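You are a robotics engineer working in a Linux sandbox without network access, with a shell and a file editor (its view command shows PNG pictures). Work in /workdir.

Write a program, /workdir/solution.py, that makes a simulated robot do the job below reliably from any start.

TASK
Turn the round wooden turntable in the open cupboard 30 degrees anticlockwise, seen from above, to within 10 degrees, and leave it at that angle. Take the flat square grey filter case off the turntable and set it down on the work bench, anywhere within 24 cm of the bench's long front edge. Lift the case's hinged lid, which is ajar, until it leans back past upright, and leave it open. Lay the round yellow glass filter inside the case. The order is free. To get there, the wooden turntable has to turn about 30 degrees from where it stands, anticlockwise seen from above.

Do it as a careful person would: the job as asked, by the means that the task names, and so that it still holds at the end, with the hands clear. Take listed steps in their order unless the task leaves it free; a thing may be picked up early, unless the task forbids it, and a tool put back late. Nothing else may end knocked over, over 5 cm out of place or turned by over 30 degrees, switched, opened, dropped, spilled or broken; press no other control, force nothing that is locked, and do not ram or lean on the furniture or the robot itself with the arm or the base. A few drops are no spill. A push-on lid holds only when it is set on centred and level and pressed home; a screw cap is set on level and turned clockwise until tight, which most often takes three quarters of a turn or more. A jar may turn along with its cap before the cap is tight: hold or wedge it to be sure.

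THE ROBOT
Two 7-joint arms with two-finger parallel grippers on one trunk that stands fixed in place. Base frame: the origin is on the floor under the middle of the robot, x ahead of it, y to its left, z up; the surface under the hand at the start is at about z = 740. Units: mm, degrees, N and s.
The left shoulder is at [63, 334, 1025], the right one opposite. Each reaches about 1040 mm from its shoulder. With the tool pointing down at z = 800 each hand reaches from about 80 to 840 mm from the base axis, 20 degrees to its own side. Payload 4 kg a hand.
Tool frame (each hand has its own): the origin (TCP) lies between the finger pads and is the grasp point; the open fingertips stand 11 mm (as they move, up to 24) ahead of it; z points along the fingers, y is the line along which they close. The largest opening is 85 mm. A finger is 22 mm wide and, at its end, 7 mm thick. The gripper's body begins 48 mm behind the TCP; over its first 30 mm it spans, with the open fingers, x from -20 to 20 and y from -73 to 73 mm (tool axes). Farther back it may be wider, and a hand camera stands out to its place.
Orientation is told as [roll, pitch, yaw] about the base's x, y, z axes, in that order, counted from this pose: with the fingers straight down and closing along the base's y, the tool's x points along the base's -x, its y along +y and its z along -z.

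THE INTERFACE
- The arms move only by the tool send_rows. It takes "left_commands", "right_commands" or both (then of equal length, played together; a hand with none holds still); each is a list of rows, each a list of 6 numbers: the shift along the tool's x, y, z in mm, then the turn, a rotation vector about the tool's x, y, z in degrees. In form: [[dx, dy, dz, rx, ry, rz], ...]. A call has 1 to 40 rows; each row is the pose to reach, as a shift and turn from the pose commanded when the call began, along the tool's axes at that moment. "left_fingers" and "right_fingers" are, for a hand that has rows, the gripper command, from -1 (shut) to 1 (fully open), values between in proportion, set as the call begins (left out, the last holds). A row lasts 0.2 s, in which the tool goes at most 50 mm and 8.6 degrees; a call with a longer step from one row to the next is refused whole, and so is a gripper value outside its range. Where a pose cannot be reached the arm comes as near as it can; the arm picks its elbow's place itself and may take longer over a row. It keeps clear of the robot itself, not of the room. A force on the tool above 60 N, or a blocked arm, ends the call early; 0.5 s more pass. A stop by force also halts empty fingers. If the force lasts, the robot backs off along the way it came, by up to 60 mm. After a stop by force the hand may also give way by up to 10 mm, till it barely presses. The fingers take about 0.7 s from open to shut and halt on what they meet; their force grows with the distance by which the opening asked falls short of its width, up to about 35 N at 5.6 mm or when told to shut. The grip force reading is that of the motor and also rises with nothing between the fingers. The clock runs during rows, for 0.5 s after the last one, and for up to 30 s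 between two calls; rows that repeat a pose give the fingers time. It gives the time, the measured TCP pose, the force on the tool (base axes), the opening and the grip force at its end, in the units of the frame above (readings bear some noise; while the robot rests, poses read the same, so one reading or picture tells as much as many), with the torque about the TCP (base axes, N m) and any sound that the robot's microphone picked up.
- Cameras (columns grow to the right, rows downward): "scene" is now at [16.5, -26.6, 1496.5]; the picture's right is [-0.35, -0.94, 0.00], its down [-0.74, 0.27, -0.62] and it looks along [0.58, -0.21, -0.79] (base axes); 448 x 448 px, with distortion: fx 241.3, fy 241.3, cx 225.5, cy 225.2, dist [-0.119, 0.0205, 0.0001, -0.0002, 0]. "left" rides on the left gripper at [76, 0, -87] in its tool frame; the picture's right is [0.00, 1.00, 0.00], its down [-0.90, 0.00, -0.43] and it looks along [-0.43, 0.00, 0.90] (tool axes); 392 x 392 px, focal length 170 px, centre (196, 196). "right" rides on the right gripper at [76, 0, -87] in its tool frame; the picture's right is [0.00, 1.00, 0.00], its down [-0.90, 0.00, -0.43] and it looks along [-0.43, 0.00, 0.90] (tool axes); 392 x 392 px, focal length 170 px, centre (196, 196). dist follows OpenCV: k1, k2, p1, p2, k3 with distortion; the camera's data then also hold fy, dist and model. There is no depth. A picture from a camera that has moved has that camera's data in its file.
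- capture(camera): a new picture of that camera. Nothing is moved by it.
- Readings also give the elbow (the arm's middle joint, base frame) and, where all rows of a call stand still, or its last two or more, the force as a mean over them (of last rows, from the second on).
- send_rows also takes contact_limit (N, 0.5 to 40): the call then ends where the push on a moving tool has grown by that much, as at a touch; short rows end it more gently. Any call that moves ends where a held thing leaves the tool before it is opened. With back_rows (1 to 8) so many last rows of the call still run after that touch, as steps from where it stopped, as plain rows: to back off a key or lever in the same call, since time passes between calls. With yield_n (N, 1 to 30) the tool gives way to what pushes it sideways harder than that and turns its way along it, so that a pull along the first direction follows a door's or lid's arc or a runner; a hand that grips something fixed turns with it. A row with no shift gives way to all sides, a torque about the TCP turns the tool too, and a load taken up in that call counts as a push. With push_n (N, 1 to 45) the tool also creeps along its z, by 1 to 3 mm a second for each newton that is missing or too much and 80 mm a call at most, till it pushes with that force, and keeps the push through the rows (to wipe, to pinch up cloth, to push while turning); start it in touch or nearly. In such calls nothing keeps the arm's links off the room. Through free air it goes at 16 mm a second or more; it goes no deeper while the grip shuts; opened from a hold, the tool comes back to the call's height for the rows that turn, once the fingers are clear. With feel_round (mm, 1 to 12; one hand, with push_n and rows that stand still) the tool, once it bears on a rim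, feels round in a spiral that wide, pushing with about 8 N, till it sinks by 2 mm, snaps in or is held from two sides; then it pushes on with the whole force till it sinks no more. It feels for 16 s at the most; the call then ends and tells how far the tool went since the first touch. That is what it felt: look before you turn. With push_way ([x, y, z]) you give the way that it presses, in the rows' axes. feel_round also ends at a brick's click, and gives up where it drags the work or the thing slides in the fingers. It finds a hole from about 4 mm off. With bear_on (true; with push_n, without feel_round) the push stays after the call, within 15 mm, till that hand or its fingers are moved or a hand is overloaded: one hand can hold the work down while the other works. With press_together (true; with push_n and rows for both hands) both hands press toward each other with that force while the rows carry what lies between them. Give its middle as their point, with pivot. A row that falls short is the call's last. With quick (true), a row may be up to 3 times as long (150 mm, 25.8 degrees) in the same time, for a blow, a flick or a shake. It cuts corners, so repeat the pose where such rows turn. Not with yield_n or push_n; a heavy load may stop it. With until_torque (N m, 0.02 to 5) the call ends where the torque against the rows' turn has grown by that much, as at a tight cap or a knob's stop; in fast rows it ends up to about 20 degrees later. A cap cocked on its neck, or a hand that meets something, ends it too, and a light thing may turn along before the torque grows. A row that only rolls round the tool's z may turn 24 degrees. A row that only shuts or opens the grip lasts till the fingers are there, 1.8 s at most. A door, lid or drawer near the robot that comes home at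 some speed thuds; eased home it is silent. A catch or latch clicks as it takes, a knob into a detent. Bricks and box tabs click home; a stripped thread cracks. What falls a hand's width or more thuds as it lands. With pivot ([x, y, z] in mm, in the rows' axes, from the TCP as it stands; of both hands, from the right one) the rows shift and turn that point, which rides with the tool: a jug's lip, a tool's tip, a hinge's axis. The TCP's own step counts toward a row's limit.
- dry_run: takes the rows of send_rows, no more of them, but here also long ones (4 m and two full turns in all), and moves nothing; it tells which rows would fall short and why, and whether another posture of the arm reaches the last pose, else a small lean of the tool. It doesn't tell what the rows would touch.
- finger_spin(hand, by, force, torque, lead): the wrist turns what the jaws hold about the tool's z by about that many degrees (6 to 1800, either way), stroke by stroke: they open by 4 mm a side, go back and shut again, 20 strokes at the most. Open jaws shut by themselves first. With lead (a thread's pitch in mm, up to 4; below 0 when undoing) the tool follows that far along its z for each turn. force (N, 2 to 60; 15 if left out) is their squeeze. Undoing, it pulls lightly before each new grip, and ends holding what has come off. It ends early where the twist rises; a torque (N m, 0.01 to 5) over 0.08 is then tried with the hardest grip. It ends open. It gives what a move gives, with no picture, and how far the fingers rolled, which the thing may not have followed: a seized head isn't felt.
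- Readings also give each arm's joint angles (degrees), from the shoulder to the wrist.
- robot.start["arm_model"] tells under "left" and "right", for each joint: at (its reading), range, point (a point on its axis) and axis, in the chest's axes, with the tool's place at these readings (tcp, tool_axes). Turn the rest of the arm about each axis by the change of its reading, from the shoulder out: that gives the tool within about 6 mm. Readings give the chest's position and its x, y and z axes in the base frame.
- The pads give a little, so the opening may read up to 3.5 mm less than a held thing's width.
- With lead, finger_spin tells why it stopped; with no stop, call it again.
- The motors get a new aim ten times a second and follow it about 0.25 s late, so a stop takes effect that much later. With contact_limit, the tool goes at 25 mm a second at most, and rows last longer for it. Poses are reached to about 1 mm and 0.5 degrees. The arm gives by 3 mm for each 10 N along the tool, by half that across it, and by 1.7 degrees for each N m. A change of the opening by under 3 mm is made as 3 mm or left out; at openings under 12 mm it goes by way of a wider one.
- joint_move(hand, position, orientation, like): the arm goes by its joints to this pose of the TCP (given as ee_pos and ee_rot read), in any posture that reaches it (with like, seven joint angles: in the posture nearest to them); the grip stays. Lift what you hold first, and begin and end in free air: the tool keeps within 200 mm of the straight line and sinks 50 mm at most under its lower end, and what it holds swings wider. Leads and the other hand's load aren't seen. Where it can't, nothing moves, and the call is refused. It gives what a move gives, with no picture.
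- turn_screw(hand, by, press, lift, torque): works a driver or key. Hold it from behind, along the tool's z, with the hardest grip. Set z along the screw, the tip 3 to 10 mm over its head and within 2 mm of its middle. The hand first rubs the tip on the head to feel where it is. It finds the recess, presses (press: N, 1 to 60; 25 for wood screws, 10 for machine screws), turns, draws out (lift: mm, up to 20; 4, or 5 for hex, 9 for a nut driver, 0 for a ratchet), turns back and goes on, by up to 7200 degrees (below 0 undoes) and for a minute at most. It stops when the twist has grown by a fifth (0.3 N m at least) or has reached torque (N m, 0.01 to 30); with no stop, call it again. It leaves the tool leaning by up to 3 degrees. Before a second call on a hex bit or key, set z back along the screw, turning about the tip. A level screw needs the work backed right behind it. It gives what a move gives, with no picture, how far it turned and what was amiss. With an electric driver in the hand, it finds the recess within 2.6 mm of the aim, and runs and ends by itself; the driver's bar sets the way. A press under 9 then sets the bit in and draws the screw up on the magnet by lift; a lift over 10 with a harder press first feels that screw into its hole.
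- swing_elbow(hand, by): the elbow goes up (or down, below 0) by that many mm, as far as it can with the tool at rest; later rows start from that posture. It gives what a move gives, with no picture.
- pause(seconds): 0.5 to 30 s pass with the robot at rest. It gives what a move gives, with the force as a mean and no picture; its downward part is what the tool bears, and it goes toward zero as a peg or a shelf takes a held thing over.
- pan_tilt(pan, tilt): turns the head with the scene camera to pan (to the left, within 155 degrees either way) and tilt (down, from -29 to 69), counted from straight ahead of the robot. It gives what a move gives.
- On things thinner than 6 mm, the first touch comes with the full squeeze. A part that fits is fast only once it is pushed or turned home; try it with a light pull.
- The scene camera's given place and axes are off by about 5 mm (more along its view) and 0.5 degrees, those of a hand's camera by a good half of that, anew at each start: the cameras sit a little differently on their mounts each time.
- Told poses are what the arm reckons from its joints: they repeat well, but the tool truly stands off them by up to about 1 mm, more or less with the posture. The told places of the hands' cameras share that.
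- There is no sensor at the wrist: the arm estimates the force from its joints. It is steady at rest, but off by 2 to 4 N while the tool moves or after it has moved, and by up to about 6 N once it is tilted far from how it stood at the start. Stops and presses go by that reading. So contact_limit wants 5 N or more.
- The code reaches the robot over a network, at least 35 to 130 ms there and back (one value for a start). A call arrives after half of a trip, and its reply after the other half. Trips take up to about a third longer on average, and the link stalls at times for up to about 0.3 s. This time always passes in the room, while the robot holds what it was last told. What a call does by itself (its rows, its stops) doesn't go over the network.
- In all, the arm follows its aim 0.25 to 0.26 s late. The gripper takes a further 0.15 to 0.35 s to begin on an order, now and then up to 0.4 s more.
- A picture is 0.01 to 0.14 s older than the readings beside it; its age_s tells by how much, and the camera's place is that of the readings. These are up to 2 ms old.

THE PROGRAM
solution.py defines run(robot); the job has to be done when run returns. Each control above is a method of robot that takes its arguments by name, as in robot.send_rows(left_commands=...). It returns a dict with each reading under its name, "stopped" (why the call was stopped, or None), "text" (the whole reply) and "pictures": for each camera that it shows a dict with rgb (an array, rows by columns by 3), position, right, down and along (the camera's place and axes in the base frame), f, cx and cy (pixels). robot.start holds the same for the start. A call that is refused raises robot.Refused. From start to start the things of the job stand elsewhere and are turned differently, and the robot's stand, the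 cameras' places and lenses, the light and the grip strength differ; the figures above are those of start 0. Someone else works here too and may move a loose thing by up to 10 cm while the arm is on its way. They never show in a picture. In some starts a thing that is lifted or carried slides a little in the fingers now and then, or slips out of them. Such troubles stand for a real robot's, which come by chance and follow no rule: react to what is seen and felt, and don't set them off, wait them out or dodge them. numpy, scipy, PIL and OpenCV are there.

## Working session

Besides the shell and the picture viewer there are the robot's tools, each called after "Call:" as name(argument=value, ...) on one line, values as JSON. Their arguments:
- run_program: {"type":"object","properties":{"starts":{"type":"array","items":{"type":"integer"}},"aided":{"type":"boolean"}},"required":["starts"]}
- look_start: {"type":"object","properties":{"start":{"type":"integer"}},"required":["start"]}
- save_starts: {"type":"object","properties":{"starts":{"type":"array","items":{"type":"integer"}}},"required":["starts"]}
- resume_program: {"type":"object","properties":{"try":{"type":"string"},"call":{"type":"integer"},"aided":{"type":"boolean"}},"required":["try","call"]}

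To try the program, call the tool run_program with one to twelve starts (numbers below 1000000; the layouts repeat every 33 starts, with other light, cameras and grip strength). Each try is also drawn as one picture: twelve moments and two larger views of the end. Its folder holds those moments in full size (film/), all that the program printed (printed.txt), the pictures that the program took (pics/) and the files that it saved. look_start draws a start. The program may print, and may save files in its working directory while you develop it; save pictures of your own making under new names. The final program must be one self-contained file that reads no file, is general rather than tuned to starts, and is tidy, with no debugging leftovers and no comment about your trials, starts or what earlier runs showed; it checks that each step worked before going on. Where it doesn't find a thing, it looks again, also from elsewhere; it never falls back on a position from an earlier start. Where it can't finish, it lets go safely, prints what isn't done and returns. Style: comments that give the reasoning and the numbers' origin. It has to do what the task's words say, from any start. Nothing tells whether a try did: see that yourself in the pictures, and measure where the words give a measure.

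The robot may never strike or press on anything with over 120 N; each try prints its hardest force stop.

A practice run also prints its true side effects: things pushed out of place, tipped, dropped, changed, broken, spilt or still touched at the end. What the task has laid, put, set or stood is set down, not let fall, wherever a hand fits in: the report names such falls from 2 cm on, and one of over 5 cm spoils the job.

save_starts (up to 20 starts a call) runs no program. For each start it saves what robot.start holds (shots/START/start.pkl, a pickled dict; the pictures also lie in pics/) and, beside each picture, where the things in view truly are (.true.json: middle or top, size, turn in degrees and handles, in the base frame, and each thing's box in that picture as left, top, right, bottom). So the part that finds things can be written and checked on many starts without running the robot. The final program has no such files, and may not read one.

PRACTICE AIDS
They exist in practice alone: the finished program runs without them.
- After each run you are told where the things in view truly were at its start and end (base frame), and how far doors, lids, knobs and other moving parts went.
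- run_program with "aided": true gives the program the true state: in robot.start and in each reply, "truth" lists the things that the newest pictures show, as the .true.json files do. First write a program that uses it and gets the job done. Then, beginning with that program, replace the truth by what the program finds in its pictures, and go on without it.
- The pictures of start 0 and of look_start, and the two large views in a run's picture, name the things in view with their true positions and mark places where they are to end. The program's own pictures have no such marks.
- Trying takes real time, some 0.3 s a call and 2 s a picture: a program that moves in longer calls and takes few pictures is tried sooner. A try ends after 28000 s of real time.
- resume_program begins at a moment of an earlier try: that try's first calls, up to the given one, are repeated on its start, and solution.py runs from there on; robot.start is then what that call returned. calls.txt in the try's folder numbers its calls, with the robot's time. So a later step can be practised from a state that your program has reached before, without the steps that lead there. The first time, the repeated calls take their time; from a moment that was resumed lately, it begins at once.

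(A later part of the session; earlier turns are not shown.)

```bash
cd /workdir && cat dev/src/30_things.py dev/src/35_bench.py
```

```text
# ---------------------------------------------------------------------------------------
# Finding things
# ---------------------------------------------------------------------------------------

def camera_mount(view, tool):
    """The hand camera's pose in the tool's frame, from where it sees the open pads.

    The told place is some millimetres out, which is more than the fingers have to spare
    beside the tray's wall. Also gives how well the pads' outline fitted.
    """
    tip, root, half = tip_lead(FULL_GAP), tip_lead(FULL_GAP) - 35.4, 10.4   # as the pads show
    outline = []
    for side in (-1, 1):
        face, rubber, back = side * (FULL_GAP / 2 + np.array([0, 1.9, 7.3]))
        outline += [strokes([(half, rubber, tip), (half, rubber, root)], 2.5),
                    strokes([(half, back, tip), (half, back, root)], 2.5),
                    strokes([(half, face, tip), (-half, face, tip), (-half, face, root)], 2.5),
                    strokes([(half, face, tip), (half, back, tip)], 1.2),
                    strokes([(half, rubber, root), (half, back, root)], 1.0)]
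    outline = np.concatenate(outline)
    seen = view.pose.inverse() @ tool
    points, directions = seen.place(outline[:, 0]), outline[:, 1] @ tool.R.T

    def score(x, blur=0.0):     # x: shift along the camera's axes, roll about its view
        moved = points @ spin(x[:, 3:] * UP).transpose(0, 2, 1) + x[:, None, :3]
        return view.edge_strength(view.pose.place(moved), directions, blur).mean(axis=1)

    rough, _ = maximise(lambda x: score(x, 1.5), np.zeros(4), [4, 4, 4, 0.1], rounds=8, crowd=1000)
    x, fit = maximise(score, rough, [0.6, 0.6, 0.6, 0.3])
    return (Pose(x[:3], spin(x[3] * UP)) @ seen).inverse(), fit


def hidden(points, eye, low, high):
    """Which points a box hides from the eye; all in the box's frame."""
    toward = eye - points + 1e-9
    a, b = (np.add(low, 0.2) - points) / toward, (np.subtract(high, 0.2) - points) / toward
    return np.maximum(np.minimum(a, b).max(axis=-1), 0) < np.maximum(a, b).min(axis=-1)


def case_outline(case, view, spacing):
    """The case's edges that a view shows.

    Gives points with directions (in the tray's or the lid's frame), which of them belong to
    the lid, and their shares of the outline's length in the picture. The sizes are those
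    that show in pictures: the rim is too thin for two edges and counts as one.
    """
    outer, rim, front, top, under = 46.8, 45.2, 94.3, 1.75, -1.25
    tray = np.r_[oblong(-rim, rim, rim, TRAY_HIGH, spacing), oblong(-outer, outer, outer, 0, spacing)]
    label = oblong(30.0, 61.3, 34.4, top, spacing)
    tab = strokes([(front, -11.5, top), (102, -11.5, top), (102, 11.5, top), (front, 11.5, top)], spacing)
    outline = np.r_[tray, oblong(-0.5, front, outer, top, spacing),
                    oblong(-0.5, front, outer, under, spacing), label, tab]
    on_lid = np.arange(len(outline)) >= len(tray)
    blocks = [(case.lid_pose, (-0.5, -outer, under), (front, outer, top)),
              (case.pose, (-outer, -outer, 0), (outer, outer, WALL))]
    blocks += [(case.pose @ upright([0, 0, 0], side), (rim, -outer, 0), (outer, outer, TRAY_HIGH))
               for side in (0, 90, 180, 270)]
    (points,), (directions,) = place_outline(outline, on_lid, case, np.zeros((1, 4)))
    shown = ~np.any([hidden(frame.local(points), frame.local(view.pose.p), *corners)
                     for frame, *corners in blocks], axis=0)
    outline, on_lid, points, directions = outline[shown], on_lid[shown], points[shown], directions[shown]
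    # Edges that fall on each other in the picture, as those of a lid seen edge-on, count once.
    pixels = view.project(points) @ [1, 1j]
    pieces = spacing * (view.project(points + directions) @ [1, 1j] - pixels) + 1e-6
    apart = (pixels[:, None] - pixels) / pieces         # along and across each piece, in its lengths
    overlap = np.maximum(1 - np.abs(apart.real), 0) * np.exp(-(apart.imag * np.abs(pieces) / 1.7) ** 2)
    pictured = view.covers(points)                      # up to 40 % may lie outside the picture
    length = pictured * np.abs(pieces) / overlap.sum(axis=1)
    return outline, on_lid, length / (length.sum() + 1e-6) * min(pictured.mean() / 0.6, 1)


def place_outline(outline, on_lid, case, changes):
    """An outline in the base frame for many changes of the case: in x, y, facing and lid angle."""
    tray = spin(changes[:, 2:3] * UP) @ case.pose.R
    lid = tray @ spin(-(case.lid + changes[:, 3:]) * Y)
    flat = outline.reshape(-1, 3)
    both = np.where(np.repeat(on_lid, 2)[:, None], flat @ lid.transpose(0, 2, 1), flat @ tray.transpose(0, 2, 1))
    origin = (case.pose.p + changes[:, :2] @ [X, Y])[:, None] + on_lid[:, None] * (tray @ HINGE)[:, None]
    return both[:, ::2] + origin, both[:, 1::2]


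def fit_case(view, case, reach=3.0):
    """The case's pose near a guess (some `reach` mm and degrees off), and how well it fits."""
    spread = reach * np.array([1, 1, 1, not case.upturned]) + 1e-6
    for blur, spacing, share in ((1.2, 7.0, 1.0), (0.0, 3.5, 0.3)):
        outline, on_lid, weight = case_outline(case, view, spacing)

        def score(changes, cap=np.inf):
            strength = view.edge_strength(*place_outline(outline, on_lid, case, changes), blur)
            return np.minimum(strength, cap) @ weight

        x, _ = maximise(score, np.zeros(4), share * spread, rounds=12, crowd=200)
        fit = score(x[None], cap=1.0)[0]    # a few strong edges must not make up for missing ones
        case = Case(case.pose.turned(x[2] * UP, case.pose.p).shifted(x[:2] @ [X, Y]), case.lid + x[3])
    return case, fit


def search_case(view, places, lids, expected=None):
    """The best fit of the case as expected, or lying at one of the places and facing any way."""
    middle = places.mean(axis=0)
    shifts = (places - middle)[:, None]
    wood = max(np.percentile(view.sample(view.warmth, places[None]), 70), 0.1)
    grey = np.clip(3 - 3.5 * view.warmth / wood, 0, 1)
    border = oblong(-38, 38, 38, 0, 25)[:, 0]       # clear of the edges, and of a filter in the tray

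    def greyness(case, shifts):
        points = np.r_[case.pose.place(border + WALL * UP), case.lid_pose.place(border + TRAY_HALF * X)]
        return view.sample(grey, points + shifts).mean(axis=1)

    def best_place(facing, lid):
        case = lying_case(middle, facing, lid)
        outline, on_lid, weight = case_outline(case, view, 20.0)
        points, directions = place_outline(outline, on_lid, case, np.zeros((1, 4)))
        score = (np.minimum(view.edge_strength(points + shifts, directions, 1.2), 1.0) @ weight
                 + 0.4 * greyness(case, shifts))
        return lying_case(places[score.argmax()], facing, lid), score.max()

    guesses, found = [expected] if expected else [], []
    for lid in lids:
        ranked = sorted((best_place(facing, lid) for facing in range(0, 360, 8)), key=itemgetter(1))
        guesses += [case for case, _ in ranked[-max(8 // len(lids), 3):]]
    for case, fit in (fit_case(view, guess, 4.0) for guess in guesses):
        possible = norm((places - case.pose.p)[:, :2]).min() < 12 and -5 < case.lid < 130
        # Edges round bare wood are no case, however well they fit.
        found.append((case, possible * fit * min(1, 0.4 + greyness(case, np.zeros((1, 1, 3)))[0])))
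    # An open tray by itself passes for a shut case, so a fit that also explains a raised lid goes first.
    return max(found, key=lambda pair: pair[1] + 0.001 * min(pair[0].lid, 60))


def fit_turntable(view, guess, reach):
    """The middle of the turntable's top near a guess, and how well its outline fits."""
    around, rounding = np.arange(0, 360, 3.0), 2.0
    core = guess + (TABLE_RADIUS - rounding) * heading(around) - TABLE_THICK / 2 * UP
    directions = heading(around + 90)
    # The outline is where lines of sight graze the rounded rim: on top behind, below in front.
    outward = unit(np.cross(core - view.pose.p, directions))
    rim = core + rounding * outward + (TABLE_THICK / 2 - rounding) * np.sign(outward) * UP

    def score(x, blur=0.0):
        points = rim + np.c_[x, 0 * x[:, 0]][:, None]
        within, without = (view.sample(view.warmth, points + out * heading(around)) for out in (-8, 8))
        return (view.edge_strength(points, directions, blur) + 3 * np.minimum(within - without, 0.25)).mean(axis=1)

    rough, _ = maximise(lambda x: score(x, 1.0), [0, 0], [reach, reach], rounds=6, crowd=1000)
    x, fit = maximise(score, rough, [1.5, 1.5], rounds=8)
    return guess + [*x, 0], fit


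def find_turntable(view):
    """The turntable anywhere at its height: a disc of its size, warmer in colour than all else."""
    places = grid(np.arange(400, 1300, 10), np.arange(-800, 800, 10), BENCH_Z + TABLE_OVER_BENCH)
    wood = np.clip(view.sample(view.warmth, places) - 0.35, 0, 0.15)
    disc = cv2.getStructuringElement(cv2.MORPH_ELLIPSE, (33, 33)).astype(np.float32)
    return fit_turntable(view, places.reshape(-1, 3)[cv2.filter2D(wood, -1, disc).argmax()], 35)


def grain_direction(view, top, case=None):
    """The azimuth in which the turntable's grain runs, which tells how far it has turned."""
    steps = np.arange(-150.0, 150.0, 1.5)
    places = top + grid(steps, steps, 0)
    wood = np.log(view.sample(view.rgb[..., :2].sum(axis=2), places) + 20)
    bare = norm(places - top) < 140
    for frame, half, high in ((case.pose, 55, 20), (case.lid_pose @ upright([48, 0, 0], 0), 60, 5)) if case else ():
        bare &= ~hidden(frame.local(places), frame.local(view.pose.p), (-half, -half, -5), (half, half, high))
    streaks = np.clip(wood - blurred(wood, 5), -0.1, 0.1)[bare]
    # Summed along the right direction the streaks add up; along any other they cancel.
    azimuths = np.arange(0, 180, 0.5)
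    across = (places - top)[bare] @ heading(azimuths + 90).T
    power = [(np.bincount(((row + 150) / 2).astype(int), streaks) ** 2).sum() for row in across.T]
    power = ndimage.gaussian_filter1d(power, 1.5, mode="wrap")
    return azimuths[power.argmax()], power.max() / np.median(power)


def find_filter(view, near, reach):
    """Where the filter lies within reach of a place, at that place's height.

    Also gives the match, up to 1, with a yellow disc that has nothing yellow round it.
    """
    cell = max(1.0, reach / 150)
    steps, span = np.arange(-reach - 40, reach + 40, cell), np.arange(-(38 // cell), 38 // cell + 1) * cell
    places = near + grid(steps, steps, 0)
    _, green, blue = np.moveaxis(blurred(view.rgb, 0.8), -1, 0)
    yellow = (green - blue) / (green + blue + 10)       # bench 0.1 to 0.2, glass over 0.5
    yellow = view.sample(np.clip((yellow - 0.25) / 0.15, 0, 1), places)
    radius = norm(grid(span, span, 0))
    glass, round_it = radius < GLASS_RADIUS, (radius >= GLASS_RADIUS) & (radius < 38)
    match = cv2.filter2D(yellow, -1, glass / glass.sum() - round_it / round_it.sum())
    return places.reshape(-1, 3)[blurred(match, 2).argmax()], float(match.max())


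def find_bench_edge(view):
    """The x of the bench's front edge: the farthest line across the front with dark beyond it.

    The floor may be as light as the bench, but the robot's dark base lies behind at least an
    eighth of the edge. So the edge scores over 1, and joints between planks under 0.1.
    """
    xs = np.arange(100.0, 420.0, 2.0)
    places, light = grid(xs, np.arange(-300, 300, 5), BENCH_Z), np.log(view.rgb.mean(axis=2) + 5)
    drop = view.sample(light, places + 4 * X) - view.sample(light, places - 4 * X)
    line = view.edge_strength(places, Y).mean(axis=1) * np.percentile(drop, 88, axis=1)
    peaks = xs[(line > 0.3) & (line == ndimage.maximum_filter1d(line, 7))]
    return peaks[-1] if len(peaks) else None


def bare_bench(view, places):
    """Which places have the bench's wood behind them; shadows on it keep its hue."""
    front = grid(np.arange(260, 500, 10), np.arange(-500, 500, 10), BENCH_Z)
    front = front[view.covers(front)][None]     # most of this is bare, so it tells the wood's colour
    warm, light = blurred(view.warmth, 0.8), blurred(view.rgb.mean(axis=2), 1.0)
    wood = ((warm > 0.4 * np.median(view.sample(warm, front)))
            & (light > 0.3 * np.median(view.sample(light, front))))
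    # Shiny things mirror the wood in streaks; shrinking the wood by 3 pixels wipes those out.
    return view.sample(ndimage.binary_erosion(wood, iterations=3).astype(np.float32), places) > 0.5
```

```bash
cd /workdir && cat dev/src/40_room.py dev/src/50_arm.py
```

```text
# ---------------------------------------------------------------------------------------
# The room, as distances to what the arm must not touch
# ---------------------------------------------------------------------------------------

def box(pose, low, high):
    """A solid as a function: the distance of points from a box, negative inside."""
    middle, half = (np.add(high, low)) / 2, np.subtract(high, low) / 2

    def distance(points):
        over = np.abs(pose.local(points) - middle) - half
        return norm(np.maximum(over, 0)) + np.minimum(over.max(axis=-1), 0)
    return distance


def drum(top, radius, height):
    def distance(points):
        out = norm(points[..., :2] - top[:2]) - radius
        over = np.abs(points[..., 2] - top[2] + height / 2) - height / 2
        return np.hypot(np.maximum(out, 0), np.maximum(over, 0)) + np.minimum(np.maximum(out, over), 0)
    return distance


def rod(a, b, radius):
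    def distance(points):
        along = np.clip((points - a) @ (b - a) / ((b - a) @ (b - a)), 0, 1)
        return norm(points - a - along[..., None] * (b - a)) - radius
    return distance


def cupboard_solids(frame):
    """The cupboard round the middle of the turntable's top, x pointing into it."""
    door = frame @ upright([-125, -155, 0], 218)
    return [box(frame, (-140, 175, -243), (300, 700, 250)),     # the shut left half
            box(frame, (-140, -210, -243), (300, -145, 250)),   # right side
            box(frame, (-150, -220, 205), (300, 700, 250)),     # top
            box(frame, (-80, -220, 250), (300, 700, 500)),      # what stands on it
            box(frame, (-95, -210, -243), (300, 700, -33)),     # shelf and what is under it
            box(frame, (-140, -210, -243), (300, 700, -190)),   # sill
            box(frame, (-185, 225, -170), (-140, 255, -20)),    # handle of the shut door
            box(door, (0, -15, -243), (370, 60, 225))]          # the open door


def case_solids(case):
    return [box(case.pose, (-TRAY_HALF, -TRAY_HALF, 0), (TRAY_HALF, TRAY_HALF, TRAY_HIGH)),
            box(case.lid_pose, (0, -TRAY_HALF, -2), (LID_LONG + 8, TRAY_HALF, 2))]


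def clutter_solid(views, low, high, filter_place):
    """What else stands on the bench: all space between two corners that no view sees through."""
    cell = 8.0
    cells = np.stack(np.meshgrid(*map(np.arange, low, high, [cell] * 3), indexing="ij"), axis=-1)
    free = np.any([bare_bench(view, cells.reshape(len(cells), -1, 3)) for view in views], axis=0)
    free = free.reshape(cells.shape[:3]) | (norm((cells - filter_place)[..., :2]) < FILTER_RADIUS + 12)
    # Nothing floats, though a lens overhangs its foot by up to two cells.
    free |= ndimage.minimum_filter(np.logical_or.accumulate(free, axis=2), size=(5, 5, 1))
    field = ndimage.distance_transform_edt(free, sampling=cell)

    def distance(points):
        within = np.clip(points, low, high)
        index = np.moveaxis((within - low) / cell, -1, 0)
        return np.hypot(ndimage.map_coordinates(field, index, order=1, mode="nearest"),
                        norm(points - within)) - cell / 2
    return distance


class Room(dict):
    """Lists of solids by name."""

    def distance(self, points, names=None):
        nearest = np.full(points.shape[:-1], 1e3)
        for name in self if names is None else names:
            for solid in self.get(name, ()):
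                nearest = np.minimum(nearest, solid(points))
        return nearest

    @contextmanager
    def without(self, name):
        """For plans in which that thing will be elsewhere or in the hand."""
        solids = self.pop(name)
        try:
            yield
        finally:
            self[name] = solids


# ---------------------------------------------------------------------------------------
# The arm
# ---------------------------------------------------------------------------------------

class Kinematics:
    """An arm's joints from robot.start["arm_model"]; works on many postures at once."""

    def __init__(self, start, side):
        model = start["arm_model"][side]
        chest = Pose(np.array(start["chest position"]), np.array(start["chest axes"]).T)
        self.zero = np.array(model["at"])
        self.low, self.high = np.array(model["range"]).T
        self.points = chest.place(model["point"])
        self.axes = unit(model["axis"]) @ chest.R.T
        self.tool = chest @ Pose(np.array(model["tcp"]), np.array(model["tool_axes"]).T)

    def forward(self, q):
        """TCP places, tool axes, joint places and joint axes for postures q."""
        R, shift = np.tile(np.eye(3), (len(q), 1, 1)), np.zeros((len(q), 3))
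        joints, axes = [], []
        for point, axis, angle in zip(self.points, self.axes, (q - self.zero).T):
            joints.append(R @ point + shift)
            axes.append(R @ axis)
            R = R @ spin(angle[:, None] * axis)
            shift = joints[-1] - R @ point
        return R @ self.tool.p + shift, R @ self.tool.R, np.stack(joints, 1), np.stack(axes, 1)

    def toward(self, q, pose, rounds):
        """Move postures to a pose with the least joint motion, as the arm does in rows.

        Also gives what is left of the miss (mm; 1 mrad counts as 1 mm) and the Jacobian's
        least singular value, which is small where the joints would have to whip round.
        """
        for _ in range(rounds):
            p, R, joints, axes = self.forward(q)
            miss = np.c_[(pose.p - p) / 1000, np.radians(spin_vector(pose.R @ R.transpose(0, 2, 1)))]
            Jt = np.concatenate([np.cross(axes, (p[:, None] - joints) / 1000), axes], axis=2)
            JJt = Jt.transpose(0, 2, 1) @ Jt
            step = np.degrees(Jt @ np.linalg.solve(JJt + 1e-5 * np.eye(6), miss[..., None]))[..., 0]
            step /= np.maximum(1, np.abs(step).max(axis=1, keepdims=True) / 25)
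            q = np.clip(q + step, self.low, self.high)
        return q, 1000 * norm(miss), np.sqrt(np.abs(np.linalg.eigvalsh(JJt)[:, 0]))


def finger_balls(gap):
    """Balls (x, y, z, radius in the tool's frame) that cover the two fingers."""
    return np.array([[0, side * (gap / 2 + out), tip_lead(gap) - back, radius]
                     for side in (-1, 1) for out, back, radius in ((3, 11, 13), (10, 42, 17))])


# The rest of the hand: knuckles, palm, motor box, camera, the wrist's sensor bar, wrist.
HAND_BALLS = np.array([[0, 46, -62, 25], [0, -46, -62, 25], [0, 0, -85, 38], [-38, 0, -101, 24],
                       [79, 0, -100, 24], [55, 22, -152, 27], [55, -22, -152, 27]]
                      + [[0, 0, z, 47] for z in (-140, -185, -230, -275, -320)], float)
LINK_RADIUS = 52.0
NO_LOAD = np.zeros((0, 4))
# A posture high over the bench with the wrist nearly straight, so that the forearm twists freely.
RAISED = np.array([0, 8, 0, 130, 0, 15, 0], float)


@dataclass
class Plan:
    """A way for the tool, the posture and opening to begin it with, and the room to spare."""
    way: list
    posture: np.ndarray
    gap: float
    spare: float


class Arm:
    """One arm: readings, plans that keep clear of the room, and moves."""

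    def __init__(self, robot, side, room):
        self.robot, self.side, self.room = robot, side, room
        self.kinematics = Kinematics(robot.start, side)
        self.reading = robot.start
        self.random = np.random.default_rng(0)

    @property
    def pose(self):
        turn = Rotation.from_euler("xyz", self.reading[self.side + "_ee_rot"], degrees=True)
        return Pose(np.array(self.reading[self.side + "_ee_pos"], float), turn.as_matrix() @ TOOL_DOWN)

    @property
    def posture(self):
        return np.array(self.reading[self.side + "_joint angles"], float)

    @property
    def gap(self):
        return self.reading[self.side + "_finger_gap"]

    def solids(self):
        """This arm as an obstacle for the other one."""
        p, _, joints, _ = self.kinematics.forward(self.posture[None])
        chain = [*joints[0, [0, 1, 3, 5]], p[0]]
        return [rod(a, b, 90) for a, b in zip(chain, chain[1:])]

    # ----- planning

    def hand_clearance(self, p, R, gap, touching, load):
        """Least distance of hand and load from the room; fingers and load may be at `touching`."""
        def distance(balls, names):
            centres = balls[:, :3] @ R.transpose(0, 2, 1) + p[:, None]
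            return (self.room.distance(centres, names) - balls[:, 3]).min(axis=1)

        return np.minimum(distance(HAND_BALLS, self.room),
                          distance(np.r_[finger_balls(gap), load], set(self.room) - set(touching)))

    def clearance(self, q, gap, touching=(), load=NO_LOAD):
        """The same for the whole arm in some postures."""
        p, R, joints, _ = self.kinematics.forward(q)
        shoulder, elbow, wrist = joints[:, 1], joints[:, 3], joints[:, 5]
        links = np.stack([shoulder + s * (elbow - shoulder) for s in (0.6, 0.8, 1.0)]
                         + [elbow + s * (wrist - elbow) for s in (0.2, 0.4, 0.6, 0.8)], axis=1)
        return np.minimum(self.room.distance(links).min(axis=1) - LINK_RADIUS,
                          self.hand_clearance(p, R, gap, touching, load))

    def forecast(self, q, way, gap, touching, load):
        """Those of some postures from which rows can follow a way, with their room and comfort."""
        kin, first = self.kinematics, q
        spare, comfort = np.full(len(q), 1e3), np.zeros(len(q))
        poses = [way[0]] + subdivided(way, 25, 8)
        for pose in poses:
            if not len(q):
                break
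            q, miss, agility = kin.toward(q, pose, 3)
            # The real joints stray a few degrees from this forecast, hence the 6 degrees.
            to_stop = np.minimum(q - kin.low, kin.high - q).min(axis=1) - 6
            freedom = np.minimum(2 * to_stop, 600 * (agility - 0.04))
            spare = np.min([spare, self.clearance(q, gap, touching, load), freedom], axis=0)
            # With the wrist straight, small turns of the tool swing the whole arm.
            comfort += np.minimum(np.minimum(freedom, 1.5 * np.abs(q[:, 5])), 60) / len(poses)
            keep = (miss < 3) & (spare > 0)
            q, first, spare, comfort = q[keep], first[keep], spare[keep], comfort[keep]
        return first, spare, comfort

    def can_follow(self, way, touching, load):
        """Whether rows can follow a way from the present posture."""
        return len(self.forecast(self.posture[None], [self.pose, *way], self.gap, touching, load)[0]) > 0

    def try_way(self, way, gap, touching, load):
        """The plan with the best posture for a way; None if there is none."""
        kin, places, axes = self.kinematics, np.array([pose.p for pose in way]), np.array([pose.R for pose in way])
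        if self.hand_clearance(places, axes, gap, touching, load).min() <= 0:
            return None
        q = np.r_[self.posture + self.random.normal(0, 25, (60, 7)) * np.linspace(0, 1, 60)[:, None],
                  self.random.uniform(0.8 * kin.low, 0.8 * kin.high, (180, 7))]
        q = kin.toward(q, way[0], 25)[0]
        # The shoulder bent the other way gives the same shapes of the arm, after a long swing.
        q, spare, comfort = self.forecast(q[q[:, 1] > 0], way, gap, touching, load)
        if not len(q):
            return None
        # Room counts most; then a high elbow and a short trip from the present posture.
        elbow = kin.forward(q)[2][:, 3, 2]
        best = np.argmax(np.minimum(spare, 30) + 0.3 * comfort + 0.03 * elbow - 0.06 * norm(q - self.posture))
        return Plan(way, q[best], gap, float(spare[best]))

    def plan(self, ways, gap, touching=(), load=NO_LOAD, enough=15.0):
        """The first of some ways that has enough room, else the roomiest; None if none will do."""
        best = None
        for way in ways:
            plan = self.try_way(way, gap, touching, load)
            if plan and (best is None or plan.spare > best.spare):
                best = plan
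                if best.spare >= enough:
                    break
        return best

    def route(self, here, goal, straight):
        """Postures that lead from one posture to another through free air, by a detour if need be."""
        kin, ends = self.kinematics, np.array([here, goal])
        (end_places, end_axes, _, _), end_room = kin.forward(ends), self.clearance(ends, self.gap)
        share = np.linspace(0, 1, 16)[:, None]
        for spread in straight * [0, 6] + [12, 20, 20, 30, 30, 30, 45, 45, 45, 45, 70, 70]:
            count = 120 if spread else 1
            vias = here + np.sort(self.random.random((count, 2, 1)), axis=1) * (goal - here)
            vias += self.random.normal(0, spread, (count, 1, 7)) + self.random.normal(0, spread / 2, vias.shape)
            stops = np.concatenate([np.tile(here, (count, 1, 1)), np.clip(vias, kin.low + 6, kin.high - 6),
                                    np.tile(goal, (count, 1, 1))], axis=1)
            q = (stops[:, :-1, None] + share * np.diff(stops, axis=1)[:, :, None]).reshape(-1, 7)
            p, R, _, _ = kin.forward(q)
            # 30 mm of room is wanted, less only near an end that has less itself.
            wanted = np.minimum((end_room - 4 + 0.15 * norm(p[:, None] - end_places)).min(axis=1), 30)
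            # joint_move may refuse a leg that tips the fingers upward.
            downward = R[:, 2, 2] < max(end_axes[0, 2, 2], 0) + 0.08
            free = (downward & (self.clearance(q, self.gap) >= wanted)).reshape(count, -1).all(axis=1)
            if free.any():
                # The shortest for the tool, which also should tip as little as it can.
                track = np.c_[p, 300 * R[:, 2]].reshape(count, -1, 6)
                length = np.where(free, norm(np.diff(track, axis=1)).sum(axis=1), np.inf)
                return list(stops[length.argmin(), 1:]) if spread else [goal]
        if here is RAISED or goal is RAISED:
            raise NoRoom
        return self.route(here, RAISED, straight) + self.route(RAISED, goal, straight)

    # ----- moving

    def travel(self, plan):
        """Go through free air to the beginning of a plan, with the plan's opening."""
        if plan is None:
            raise NoRoom
        if abs(self.gap - plan.gap) > 1.5:
            self.grip(plan.gap)
        for straight in (True, False, False, False):    # after a leg that failed, go another way
            stops, postures = self.route(self.posture, plan.posture, straight), []
            for a, b in zip([self.posture] + stops, stops):
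                # Legs of 50 degrees keep the real way close to the one that was checked.
                postures += list(np.linspace(a, b, int(np.abs(b - a).max() / 50) + 2)[1:])
            places, axes, _, _ = self.kinematics.forward(np.array(postures))
            if all(map(self.joint_move, [*map(Pose, places[:-1], axes), plan.way[0]], postures)):
                return
        raise NoRoom

    def joint_move(self, pose, like):
        """One leg by the joints; False if it is refused or ends in quite another posture."""
        turn = pose.R @ TOOL_DOWN
        yaw = azimuth_of(turn[:, 0])
        rest = spin(-yaw * UP) @ turn   # taken apart by hand, so that a level tool is no special case
        angles = [*np.degrees([np.arctan2(-rest[1, 2], rest[1, 1]), np.arctan2(-rest[2, 0], rest[0, 0])]), yaw]
        try:
            self.reading = self.robot.joint_move(hand=self.side, position=pose.p.tolist(),
                                                 orientation=[float(a) for a in angles], like=like.tolist())
        except self.robot.Refused:
            return False
        if self.reading["stopped"]:
            raise Trouble(self.reading["stopped"])
        return np.abs(self.posture - like).max() < 25

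    def feel(self, way, step=25.0, turn_step=6.0, gap=None, **options):
        """Follow a way in rows; gives the reason if the arm stopped on it, else None."""
        poses = subdivided([self.pose, *way], step, turn_step)
        if gap is not None:
            options[self.side + "_fingers"] = float(min(2 * gap / FULL_GAP - 1, 1))
        for first in range(0, len(poses), 40):
            steps = [self.pose.inverse() @ pose for pose in poses[first:first + 40]]
            options[self.side + "_commands"] = [np.r_[s.p, spin_vector(s.R)].tolist() for s in steps]
            self.reading = self.robot.send_rows(**options)
            if self.reading["stopped"]:
                return self.reading["stopped"]
        return None

    def follow(self, way, **options):
        """Follow a way to its end, or raise Trouble."""
        stopped = self.feel(way, **options)
        if stopped or norm(self.pose.p - way[-1].p) > 8:
            raise Trouble(stopped or "the arm fell short of its aim")

    def grip(self, gap):
        self.feel([self.pose], gap=gap)

    def holds(self, width):
        """Whether the shut fingers have a thing of this width between them; the pads give 3.5 mm."""
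        return max(width - 4, 1) < self.gap < width + 4

    def expect_grip(self, width, what):
        if not self.holds(width):
            raise Trouble(f"the opening reads {self.gap} mm, which is not {what}")

    def lower(self, pose):
        """Let a load down to a pose by feel; gives how far above it the load came to rest."""
        for _ in range(3):      # the first touch may be that of a drooping edge
            self.feel([pose.shifted(-5 * UP)], step=4, contact_limit=5)
            if self.pose.p[2] - pose.p[2] < 3 or self.gap < 1:
                break
        return self.pose.p[2] - pose.p[2]

    def withdraw(self, gap, distance, ceiling=np.inf):
        """Let go and back out along the fingers, which is how they came in."""
        self.grip(gap)
        self.feel([self.pose.backed(distance * k / 5, ceiling) for k in range(1, 6)])
```

```bash
cd /workdir && cat dev/src/60_ways.py
```

```text
# ---------------------------------------------------------------------------------------
# Ways for the tool, the most natural first
# ---------------------------------------------------------------------------------------

APPROACH = 75.0         # fingers come in and go out along their length from this far back
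CASE_NEAR = 45.0        # from here the fingertips have 15 mm to go to the tray
RIM_GAP = 45.0          # 12 mm of play above and below the turntable
WALL_GAP = 14.0         # the inner finger has to pass between the tray's wall and the lid's tab
LID_GAP = 24.0          # the lower finger has to pass between the lid and the tray
TAB_GAP = 38.0          # 7 mm of play on either side of the tab
ROLL_OVER = TRAY_HALF + HINGE[2] - HINGE[0]     # how far the case gets in rolling over its hinge side
TRAY_GAP = 70.0         # frees the filter and, set corner to corner, stays off the tray's walls
FILTER_GRIP = tip_lead(2 * FILTER_RADIUS) + 2   # TCP height for fingertips 2 mm over the bench
FILTER_LOAD = np.array([[x, 0, FILTER_GRIP - 16, 20] for x in (-20, 20)])   # as in finger_balls
CARRY_HEIGHTS = (30.0, 70.0, 170.0)     # just over the tray's wall, over low things, over everything
SLIDES = np.concatenate([length * heading(np.arange(0, 360, 15)) for length in (60, 120)])


def rim_ways(top, angle):
    """Pinch the rim where it overhangs the shelf, with a level hand, and go round with it."""
    for middle, skew, roll in itertools.product((190, 200, 180, 210, 170, 220, 160), (0, 15), (-90, 90)):
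        rim = top + (TABLE_RADIUS - 2) * heading(middle - angle / 2) - TABLE_THICK / 2 * UP
        pinch = pointing(rim, skew - angle / 2, 0, roll)
        swing = arc(pinch, UP, top, angle)
        yield [pinch.backed(APPROACH), pinch, *swing, swing[-1].backed(APPROACH)]


def case_ways(case, way_out):
    """Pinch a wall of the tray under the ajar lid, since the case is wider than the hand opens.

    The fingers slope in over a corner: just steeply enough for the wrist to stay off the
    bench, 4 mm clear of the crossing wall, until their tips are 1.5 mm over the tray's floor.
    """
    dip, over = 29.0, 4.0
    depth = (TRAY_HIGH + over * np.cos(np.radians(dip)) - WALL - 1.5) / np.sin(np.radians(dip))
    for azimuth, wall in ((180, Y), (180, -Y), (90, X), (-90, X)):
        corner = wall * (TRAY_HALF - WALL / 2) - heading(azimuth) * (TRAY_HALF - WALL) + TRAY_HIGH * UP
        pinch = case.pose @ pointing(corner, azimuth, dip)
        pinch = pinch.shifted(pinch.R @ [PAD_HALF + over, 0, depth - tip_lead(0)])
        near, lifted = pinch.backed(CASE_NEAR), pinch.shifted(15 * UP)
        before = near.backed(45, ceiling=near.p[2])     # level, or the camera meets the cupboard's top
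        yield [before.shifted(way_out / 2), before, near, pinch, lifted, lifted.shifted(way_out)]


def case_load(case, tool):
    """Balls, as in finger_balls, over the corners of the held tray and of its lid."""
    corners = [frame.place([x, y, z]) for y in (-30, 30)
               for frame, x, z in ((case.pose, -30, 7), (case.pose, 30, 7), (case.lid_pose, 80, 0))]
    return np.c_[tool.local(np.array(corners)), np.full(len(corners), 25)]


def carry_ways(start, goal, grasp):
    """Carry the case level, and low as early as there is room: a slip is then a short fall.

    Where the hand has to swing past straight ahead, it does so early, before the elbow folds up.
    """
    turn, down = spin_vector(goal.R @ start.R.T), goal @ grasp
    for high, share, aside, early in itertools.product(CARRY_HEIGHTS, (0.05, 0.35), (0, -90), (0, 0.5)):
        place = np.r_[(start.p + share * (goal.p - start.p) + aside * Y)[:2], BENCH_Z + high]
        vias = [Pose(place, spin(part * turn) @ start.R) for part in (share, share + early)]
        track = subdivided([start, *vias, goal.shifted(high * UP), goal.shifted(25 * UP)], 75, 24)
        yield [*(pose @ grasp for pose in track), down, down.backed(APPROACH)]


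def tab_ways(case, dips=(90, 65)):
    """Pinch the lid's tab by its sides from above, which can be done whichever way the case faces.

    Each way leads from a look at the whole case, down in front of the tab, to the pinch.
    """
    lid = case.lid_pose
    # An upturned case has its tab flat on the bench, where only upright fingers get at it.
    for dip, turn in [(90, 0)] if case.upturned else itertools.product(dips, (180, 0)):
        hand = pointing(lid.place(LID_LONG * X), case.facing + turn, dip)
        # The square at the pads' end lies over the tab and just reaches the lid's edge.
        out = lid.R[:, 0] * (PAD_HALF * np.abs(lid.R[:, 0] @ hand.R).sum() - 1)
        pinch = hand.shifted(out).backed(tip_lead(TAB_WIDE) - (WALL - 1 if case.upturned else PAD_HALF))
        front = pinch.shifted(10 * lid.R[:, 0])
        lookout = Pose(np.r_[case.pose.p[:2], pinch.p[2]], pinch.R).backed(70).shifted(-45 * pinch.R[:, 0])
        yield [lookout, front.backed(45), front, pinch]


def drag_tracks(case, goal):
    """Tracks on which the case is dragged to a goal, or to where it rolls over onto it."""
    start, end = case.pose, goal.pose
    if case.upturned:
        end = lying_case(goal.pose.place(-ROLL_OVER * X), goal.facing + 180, None).pose
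    turn = spin_vector(end.R @ start.R.T)
    slides = sorted(SLIDES, key=lambda slide: norm(slide) + norm(start.p + slide - end.p))
    return [[start, start.turned(share * turn, start.p).shifted(slide), end]
            for slide, share in itertools.product(slides, (0.5, 0, 1))]


def drag_way(case, track, approach):
    grasp = case.pose.inverse() @ approach[-1]
    drag = [pose @ grasp for pose in subdivided(track, 30, 12)]
    return approach + drag + righting_way(replace(case, pose=track[-1]), drag[-1])


def righting_way(case, pinch):
    """With the tab held, raise a lid that is down, or stand an upturned case on its hinge side."""
    angle = case.lid - 90 if case.upturned else max(LID_AJAR + 5 - case.lid, 0)
    swing = arc(pinch, -case.lid_pose.R[:, 1], case.lid_pose.p, angle)
    return [*swing, swing[-1].backed(APPROACH)]


def rolled(pose, case, angle):
    """Poses on the way as the case rolls about its lower back edge, forward if the angle is above 0."""
    return arc(pose, case.pose.R[:, 1], case.pose.place(-TRAY_HALF * X), angle)


def rolling_ways(case):
    """Take the case by its tab while it stands on its hinge side, and let it down to lie as given."""
    for _, *way in tab_ways(case, (45, 65)):
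        standing = [rolled(pose, case, -90)[-1] for pose in way]
        yield [*standing, *rolled(standing[-1], case, 90), *righting_way(case, way[-1])]


def push_ways(start, end, radius, high):
    """Push a thing by its middle, with the fingertips at a height and the hand leaning where there is room."""
    along = unit((end - start) * [1, 1, 0])
    for run_up, dip, azimuth, roll in itertools.product((45, 33, 21), (75, 62), (0, 40, -40, 180), (180, 0)):
        first, last = (pointing([x, y, BENCH_Z + high], azimuth, dip, roll).backed(tip_lead(0))
                       for x, y, _ in (start - (radius + run_up) * along, end - (radius + PAD_HALF) * along))
        yield [first.backed(APPROACH), first, last, last.backed(APPROACH)]


def lid_ways(case):
    """Pinch the lid's free edge beside the tab and swing it about the hinge."""
    lid = case.lid_pose
    for skew, side, roll in itertools.product((0, 25, 45), (1, -1), (-90, 90)):
        pinch = lid @ pointing([LID_LONG - 12, 31 * side, 0], 180 + skew * side, 0, roll * side).backed(12)
        swing = arc(pinch, -lid.R[:, 1], lid.p, LID_GOAL - case.lid)
        yield [pinch.backed(APPROACH), pinch, *swing[::2], swing[-1].backed(APPROACH)]


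def tray_ways(case):
    """Bring the filter in low over a front corner of the tray.

    The fingers stand toward the tray's corners, where there is room to open them, and the
    camera leads, so that it sees the whole tray past the filter before the last stretch.
    """
    for azimuth in (case.facing + 135, case.facing - 135):
        down = pointing(case.pose.p + (WALL + FILTER_GRIP) * UP, azimuth, 90)
        over = down.backed(CARRY_HEIGHTS[0] - WALL)
        yield [over.shifted(-85 * heading(azimuth)), over, down, down.backed(100)]


def filter_carries(start, case, heights):
    """Tracks that lead past the lid to the front of the tray, each with its way on from there."""
    _, lid = case_solids(case)
    for high, way in itertools.product(heights, tray_ways(case)):
        front = way[0].backed(high - CARRY_HEIGHTS[0])
        track = [start.backed(front.p[2] - start.p[2]), front]
        room = lid(np.array([pose.p for pose in subdivided(track, 10, 90)]))
        if room.min() >= min(room[0], 48):      # the fingers' backs are 39 mm from the TCP
            yield track, way


def filter_ways(place, case):
    """Take the filter from above by its rim, in a posture that also leads into the tray."""
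    tips = finger_balls(FULL_GAP)[:, :3]
    for high, turn in itertools.product(CARRY_HEIGHTS, (135, -135, 180, 90, -90, 45, -45)):
        take = pointing(place + FILTER_GRIP * UP, case.facing + turn, 90)
        if all(part(take.place(tips)).min() > PAD_HALF for part in case_solids(case)):
            for track, way in filter_carries(take, case, [high]):
                yield [take.backed(100), take, *track, *way]


def look_ways(place, azimuth):
    """Look down on a place on the bench, past the fingers, at a slant that shows a lid's angle."""
    for (dip, back), turn in itertools.product(((50, 120), (75, 200)), (35, -35, 70, -70, 0, 125, -125, 180)):
        aim = pointing(place + 20 * UP, azimuth + turn, dip)
        yield [aim.shifted(aim.R @ [-35, 0, -back])]
```

```bash
cd /workdir && sed -n 1,330p dev/src/70_job.py
```

```text
# ---------------------------------------------------------------------------------------
# The job
# ---------------------------------------------------------------------------------------

# Least scores that count as "found", each about midway between true and false fits.
PADS_FIT, TABLE_FIT, GRAIN_FIT, FILTER_FIT = 1.0, 0.7, 8.0, 0.5
CASE_FIT, CASE_SEARCH_FIT = 0.52, 0.62      # a wide search turns up better false fits
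ATTEMPTS = 5
OBSTACLES = ["clutter", "filter", "cupboard"]       # for the case on the bench


class Job:
    """The steps of the task, and what has been seen so far.

    Each step begins and ends with a look, so that it can simply be run again after Trouble.
    """

    def __init__(self, robot):
        self.robot = robot
        self.room = Room(bench=[lambda points: points[..., 2] - BENCH_Z],
                         robot=[drum(np.array([0, 0, 1600]), 70, 900),          # the head's post
                                drum(np.array([60, -330, 1080]), 70, 400)])     # the right shoulder
        self.arm, self.idle_arm = Arm(robot, "right", self.room), Arm(robot, "left", self.room)
        self.mount = self.edge = self.top = self.case = self.filter = None
        self.first_grain, self.turned = None, 0.0
        self.fallen = False     # the case slipped, and has not been set down since

    # ----- looking

    def note_table(self, top):
        self.top = top
        self.room.update(turntable=[drum(top, TABLE_RADIUS, 33)], cupboard=cupboard_solids(upright(top, 0)))

    def note_case(self, case):
        self.case = case
        self.room["case"] = case_solids(case)

    def note_filter(self, place):
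        self.filter = place
        self.room["filter"] = [drum(place + FILTER_THICK * UP, FILTER_RADIUS, FILTER_THICK)]

    @property
    def case_in_cupboard(self):
        return self.case is None or self.case.pose.p[2] > BENCH_Z + TABLE_OVER_BENCH / 2

    def hand_view(self):
        return View(self.robot.capture(camera="right")["pictures"]["right"], self.arm.pose @ self.mount)

    def head_views(self):
        for pan, tilt in ((-10, 50), (-35, 45), (20, 55)):
            self.robot.pan_tilt(pan=pan, tilt=tilt)
            yield View(self.robot.capture(camera="scene")["pictures"]["scene"])

    def view_from(self, ways):
        """Go to the first of some viewpoints that the arm can take, and look."""
        if not any(norm(way[0].p - self.arm.pose.p) < 8 for way in ways):
            self.arm.travel(self.arm.plan(ways, FULL_GAP, enough=25))
        return self.hand_view()

    def bench_places(self):
        """Places that, with 180 mm round each, cover the bench in the right arm's reach."""
        return list(grid(self.edge + np.array([130, 380]), [-300, -50, 200], BENCH_Z).reshape(-1, 3))

    def survey(self):
        """Swing both arms out of the head's view and take stock of the room."""
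        start = self.robot.start
        views = [View(start["pictures"][side]) for side in ("left", "right")]
        mounts = [camera_mount(views[1], Arm(self.robot, "right", self.room).pose)]
        for arm, azimuth in ((self.idle_arm, 50), (self.arm, -15)):
            shoulder = arm.kinematics.points[0]
            arm.follow(arc(arm.pose, UP, shoulder, azimuth - azimuth_of(arm.pose.p - shoulder)))
        self.room["idle arm"] = self.idle_arm.solids()
        views.append(View(self.robot.capture(camera="right")["pictures"]["right"]))
        self.mount, fit = max(mounts + [camera_mount(views[2], self.arm.pose)], key=itemgetter(1))
        if fit < PADS_FIT:
            raise Trouble("the hand's camera does not show the finger pads")
        edges = [edge for edge in map(find_bench_edge, views) if edge]
        if not edges:
            raise Trouble("the bench's edge is not to be seen")
        self.edge = np.median(edges)
        for view in self.head_views():
            top, fit = find_turntable(view)
            if fit > TABLE_FIT:
                break
        else:
            raise Trouble("the turntable is not to be seen")
        self.note_table(top)
        middle = np.array([self.edge + 200, 0, BENCH_Z])
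        place, fit = max((find_filter(view, middle, 350) for view in views), key=itemgetter(1))
        if fit > FILTER_FIT:
            self.note_filter(place)
        # From the edge to the cupboard, and half again as high as the tallest lens.
        self.room["clutter"] = [clutter_solid(views, np.array([self.edge + 15, -650, BENCH_Z + 4]),
                                              np.array([top[0] - 160, 450, BENCH_Z + 150]), place)]

    def look_at_table(self, for_case):
        """See where the turntable stands and how far it has turned; True if the case is on it."""
        measured = False
        for offset, azimuth, dip in (([-250, 20, 90], 0, 30), ([-240, -40, 130], 15, 42)):
            view = self.view_from([[pointing(self.top + offset, azimuth, dip)]])
            top, fit = fit_turntable(view, self.top, 20)
            if fit < TABLE_FIT:
                continue
            self.note_table(top)
            found = for_case and self.spot_case(view, top, TABLE_RADIUS - 10)
            grain, fit = grain_direction(view, top, self.case if found else None)
            if fit < GRAIN_FIT:
                continue
            if self.first_grain is None:
                self.first_grain = grain
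            # The grain repeats every half turn; the hand's own strokes tell which half it is.
            self.turned += wrap(grain - self.first_grain - self.turned, 180)
            measured = True
            if found or not for_case:
                return found
        if not measured:
            raise Trouble("the turntable's rim and grain cannot be made out")
        return False

    def spot_case(self, view, middle, radius):
        """Search a view for the case, lying round about a place; True if it is there."""
        steps = np.arange(-radius, radius, 6.0)
        places = (middle + grid(steps, steps, 0)).reshape(-1, 3)
        places = places[(norm(places - middle) < radius) & (places[:, 0] > self.edge + 25)
                        & (self.room.distance(places, ["cupboard"]) > 25)]
        expected = self.case if self.case and norm(self.case.pose.p - middle) < radius else None
        lid = self.case.lid if self.case else LID_AJAR
        case, fit = search_case(view, places, [lid], expected)
        unmoved = expected and norm(case.pose.p - expected.pose.p) < 10
        if fit < (CASE_FIT if unmoved else CASE_SEARCH_FIT) or abs(case.lid - lid) > 15:
            case, fit = search_case(view, places, [None, *range(5, 130, 20)], case)
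            if fit < CASE_SEARCH_FIT:
                return False
        self.note_case(case)
        return True

    def look_for_case(self, place, azimuth):
        place = np.r_[place[:2], BENCH_Z]
        with suppress(NoRoom):
            return self.spot_case(self.view_from(list(look_ways(place, azimuth))), place, 180)
        return False

    def find_case(self):
        """Look for the case where it should be, then where it would have fallen, then all over."""
        if self.case_in_cupboard and self.look_at_table(for_case=True):
            return
        looks = [(place, 0) for place in self.bench_places()]
        if self.case:
            ground = np.minimum(self.case.pose.p, [self.top[0] - TABLE_RADIUS - TRAY_HALF, np.inf, np.inf])
            looks.sort(key=lambda look: norm(look[0] - ground))
            looks[:0] = [(ground, self.case.facing + side) for side in (180, 90)]
        for place, azimuth in looks:
            if self.look_for_case(place, azimuth):
                if norm((self.case.pose.p - place)[:2]) > 70:       # so far out, it may show only in part
                    self.look_for_case(self.case.pose.p, self.case.facing + 180)
                return
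        if self.case_in_cupboard or not self.look_at_table(for_case=True):
            raise Trouble("the case is nowhere to be seen")

    def confirm_case(self, within, least_fit=CASE_FIT):
        """A closer look on the way in; gives the case if it still is where it was."""
        case, fit = fit_case(self.hand_view(), self.case)
        if fit < least_fit or norm(case.pose.p - self.case.pose.p) > within:
            raise Trouble("the case is no longer where it was")
        return case

    def find_filter(self):
        """Look for the filter from the head, and failing that with the hand, place by place."""
        def views():
            yield from self.head_views()
            for place in ([] if self.filter is None else [self.filter]) + self.bench_places():
                with suppress(NoRoom):
                    yield self.view_from(list(look_ways(place, 0)))

        if not any(self.spot_filter(view, np.array([self.edge + 150, -50, BENCH_Z]), 400) for view in views()):
            raise Trouble("the yellow filter is nowhere to be seen")

    def spot_filter(self, view, near, reach):
        place, fit = find_filter(view, near, reach)
        if fit > FILTER_FIT:
            self.note_filter(place)
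        return fit > FILTER_FIT

    # ----- the turntable

    def turn_table(self, goal):
        """Turn the turntable stroke by stroke until it stands `goal` degrees from where it began."""
        arm = self.arm
        for _ in range(8):
            rest = goal - self.turned
            if abs(rest) < TURN_SLACK:
                return
            angle = rest / np.ceil(abs(rest) / 36)      # more would bring the wrist to the doors
            ways = (way for way in rim_ways(self.top, angle)
                    if self.room.distance(way[1].backed(-12).p, ["case"]) > PAD_HALF + 18)
            plan = arm.plan(ways, RIM_GAP, ["turntable", "case"])
            arm.travel(plan)
            try:
                arm.follow([plan.way[1]], step=5, contact_limit=10)
                arm.grip(0)
                arm.expect_grip(TABLE_THICK, "the turntable's rim")
                arm.follow(arc(arm.pose, UP, self.top, angle))
                self.turned += angle
            finally:
                arm.withdraw(RIM_GAP, APPROACH)
            self.look_at_table(for_case=self.case_in_cupboard)
        raise Trouble(f"the turntable stands at {self.turned:.0f} degrees")

    def set_table(self):
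        self.look_at_table(for_case=self.case_in_cupboard)
        self.turn_table(TURN_GOAL)

    # ----- the case

    def case_in_strip(self):
        depth = self.case.pose.p[0] - self.edge
        reach = TRAY_HALF * np.abs(self.case.pose.R[0, :2]).sum() + 8     # the edge is known to 8 mm
        return not (self.case_in_cupboard or self.case.upturned) and reach < depth < STRIP_DEPTH - reach

    def plan_taking(self, case):
        # Out of the cupboard: straight back, until the case is well clear of the turntable.
        way_out = (self.top[0] - 250 - case.pose.p[0]) * X if self.case_in_cupboard else 15 * UP
        return self.arm.plan(case_ways(case, way_out), WALL_GAP, ["turntable", "bench"])

    def handy_angle(self):
        """The turntable's angle at which the hand gets at the case: if it can be, the final one."""
        offset, options = self.case.pose.p - self.top, []
        for angle in [TURN_GOAL, self.turned, *sorted(range(-150, 180, 15), key=abs)]:
            pose = self.case.pose.turned((angle - self.turned) * UP, self.top)
            # A case that overhangs the rim stays at the open front, away from the cupboard's walls.
            if norm(offset) > TABLE_RADIUS - 50 and pose.p[0] > self.case.pose.p[0] + 10:
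                continue
            plan = self.plan_taking(replace(self.case, pose=pose))
            options.append((plan.spare if plan else 0, angle))
            if plan and plan.spare >= 12:
                break
        return max(options, key=itemgetter(0))[1]

    def can_reach_into(self, case, spare):
        plan = self.arm.plan(tray_ways(case), TRAY_GAP, ["bench", "filter"], enough=spare)
        return plan is not None and plan.spare >= spare

    def workable(self, case, spare):
        """Whether the arm can reach into a case that stands so, and open it, with room to spare."""
        if case.lid < LID_ENOUGH:
            plan = self.plan_opening(case)
            if plan is None or plan.spare < spare:
                return False
        return self.can_reach_into(case, spare)

    def case_stands_well(self):
        with self.room.without("case"):
            return self.case_in_strip() and self.case.lid > LID_AJAR - 4 and self.workable(self.case, 0)

    def goals(self, can_bring=lambda goal: True):
        """Free places in the front strip, with facings, at which the rest of the job can be done."""
        case = replace(self.case, lid=max(self.case.lid, LID_AJAR))
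        if self.case_in_strip() and self.workable(case, 0):
            yield case
        # Sideways on, the lid is opened most easily; facing left, it is also out of the filter's way.
        facings = sorted(range(-180, 180, 15), key=lambda facing: abs(abs(facing) - 90) + 20 * (facing < 0))
        # The arm is most nimble a little inside its shoulder. Deep in the strip the elbow stays
        # off its stop; 90 mm from the strip's far side even a corner of the case is 20 mm inside.
        for y in sorted(range(-560, 200, 30), key=lambda y: abs(y + 260)):
            place = np.array([self.edge + STRIP_DEPTH - 90, y, BENCH_Z])
            if (self.room.distance(place[None], OBSTACLES) < 110
                    or not self.can_reach_into(replace(case, pose=upright(place, 180)), 4)):
                continue
            for facing in facings:
                goal = replace(case, pose=upright(place, facing))
                if can_bring(goal) and self.workable(goal, 4):
                    yield goal

    def plan_carrying(self, taking, grasp, load):
        """A goal for the case, and a plan that goes on from its taking to there in rows alone."""
        def can_set_down(goal):
            down = goal.pose @ grasp
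            plan = self.arm.plan([[down, down.backed(APPROACH)]], WALL_GAP, ["bench"], load)
            return plan and plan.spare > 10

        for goal in itertools.islice(self.goals(can_set_down), 20):
            carries = carry_ways(taking[-1] @ grasp.inverse(), goal.pose, grasp)
            plan = self.arm.plan((taking + carry for carry in carries), WALL_GAP, ["turntable", "bench"], load, 10)
            if plan:
                return goal, plan
        raise Trouble("there is no free place for the case")

    def free_tracks(self, tracks):
        """Those tracks of the case over the bench on which it keeps clear, or gets clear soonest."""
        rim, found = oblong(-TRAY_HALF, TRAY_HALF, TRAY_HALF, TRAY_HIGH / 2, 10)[:, 0], []
        for track in tracks:
            points = np.array([pose.place(rim) for pose in [track[0], *subdivided(track, 12, 10)]])
            # How far its outline reaches into a margin of 10 mm round other things, pose by pose.
            crowding = np.maximum(10 - self.room.distance(points, OBSTACLES), 0).sum(axis=1)
            if np.diff(crowding).max() < 1 and crowding[-1] == 0:
                found.append((track, crowding.sum()))
        least = min((crowding for _, crowding in found), default=0)
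        return [track for track, crowding in found if crowding <= 1.25 * least + 1]

    def plan_dragging(self, case):
        """A goal for a case on the bench, and a plan that brings it there by its tab; or no plan."""
        approaches = [way for way in tab_ways(case) if self.arm.plan([way], TAB_GAP, ["bench"])]

        def can_end_there(goal):
            return abs(round(goal.facing)) == 90 and (not case.upturned or self.plan_rolling(goal))

        for goal in itertools.islice(self.goals(can_end_there), 8 if approaches else 0):
            pairs = itertools.product(self.free_tracks(drag_tracks(case, goal))[:24], approaches)
            plan = self.arm.plan((drag_way(case, *pair) for pair in pairs), TAB_GAP, ["bench"], enough=5)
            if plan:
                return goal, plan
        return None, None

    def plan_rolling(self, goal):
        return self.arm.plan(rolling_ways(replace(goal, lid=LID_DOWN)), TAB_GAP, ["bench"])

    def straighten_case(self):
        """Put a case that has fallen or been moved to rights by its tab; False if that cannot be had."""
        seen = self.case
        # With the lid down the case looks much the same from all sides, so the fingers feel for the tab.
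        for turn in (0, 180, 90, -90) if seen.lid < 2 * LID_DOWN else (0,):
            case = replace(seen, pose=seen.pose.turned(turn * UP, seen.pose.p))
            with self.room.without("case"):
                goal, plan = self.plan_dragging(case)
            if plan:
                self.arm.travel(plan)
                self.note_case(case)
                self.note_case(self.confirm_case(12))
                approach = [self.case.lid_pose @ case.lid_pose.inverse() @ pose for pose in plan.way[1:4]]
                if self.lead_by_tab(approach + plan.way[4:]):
```

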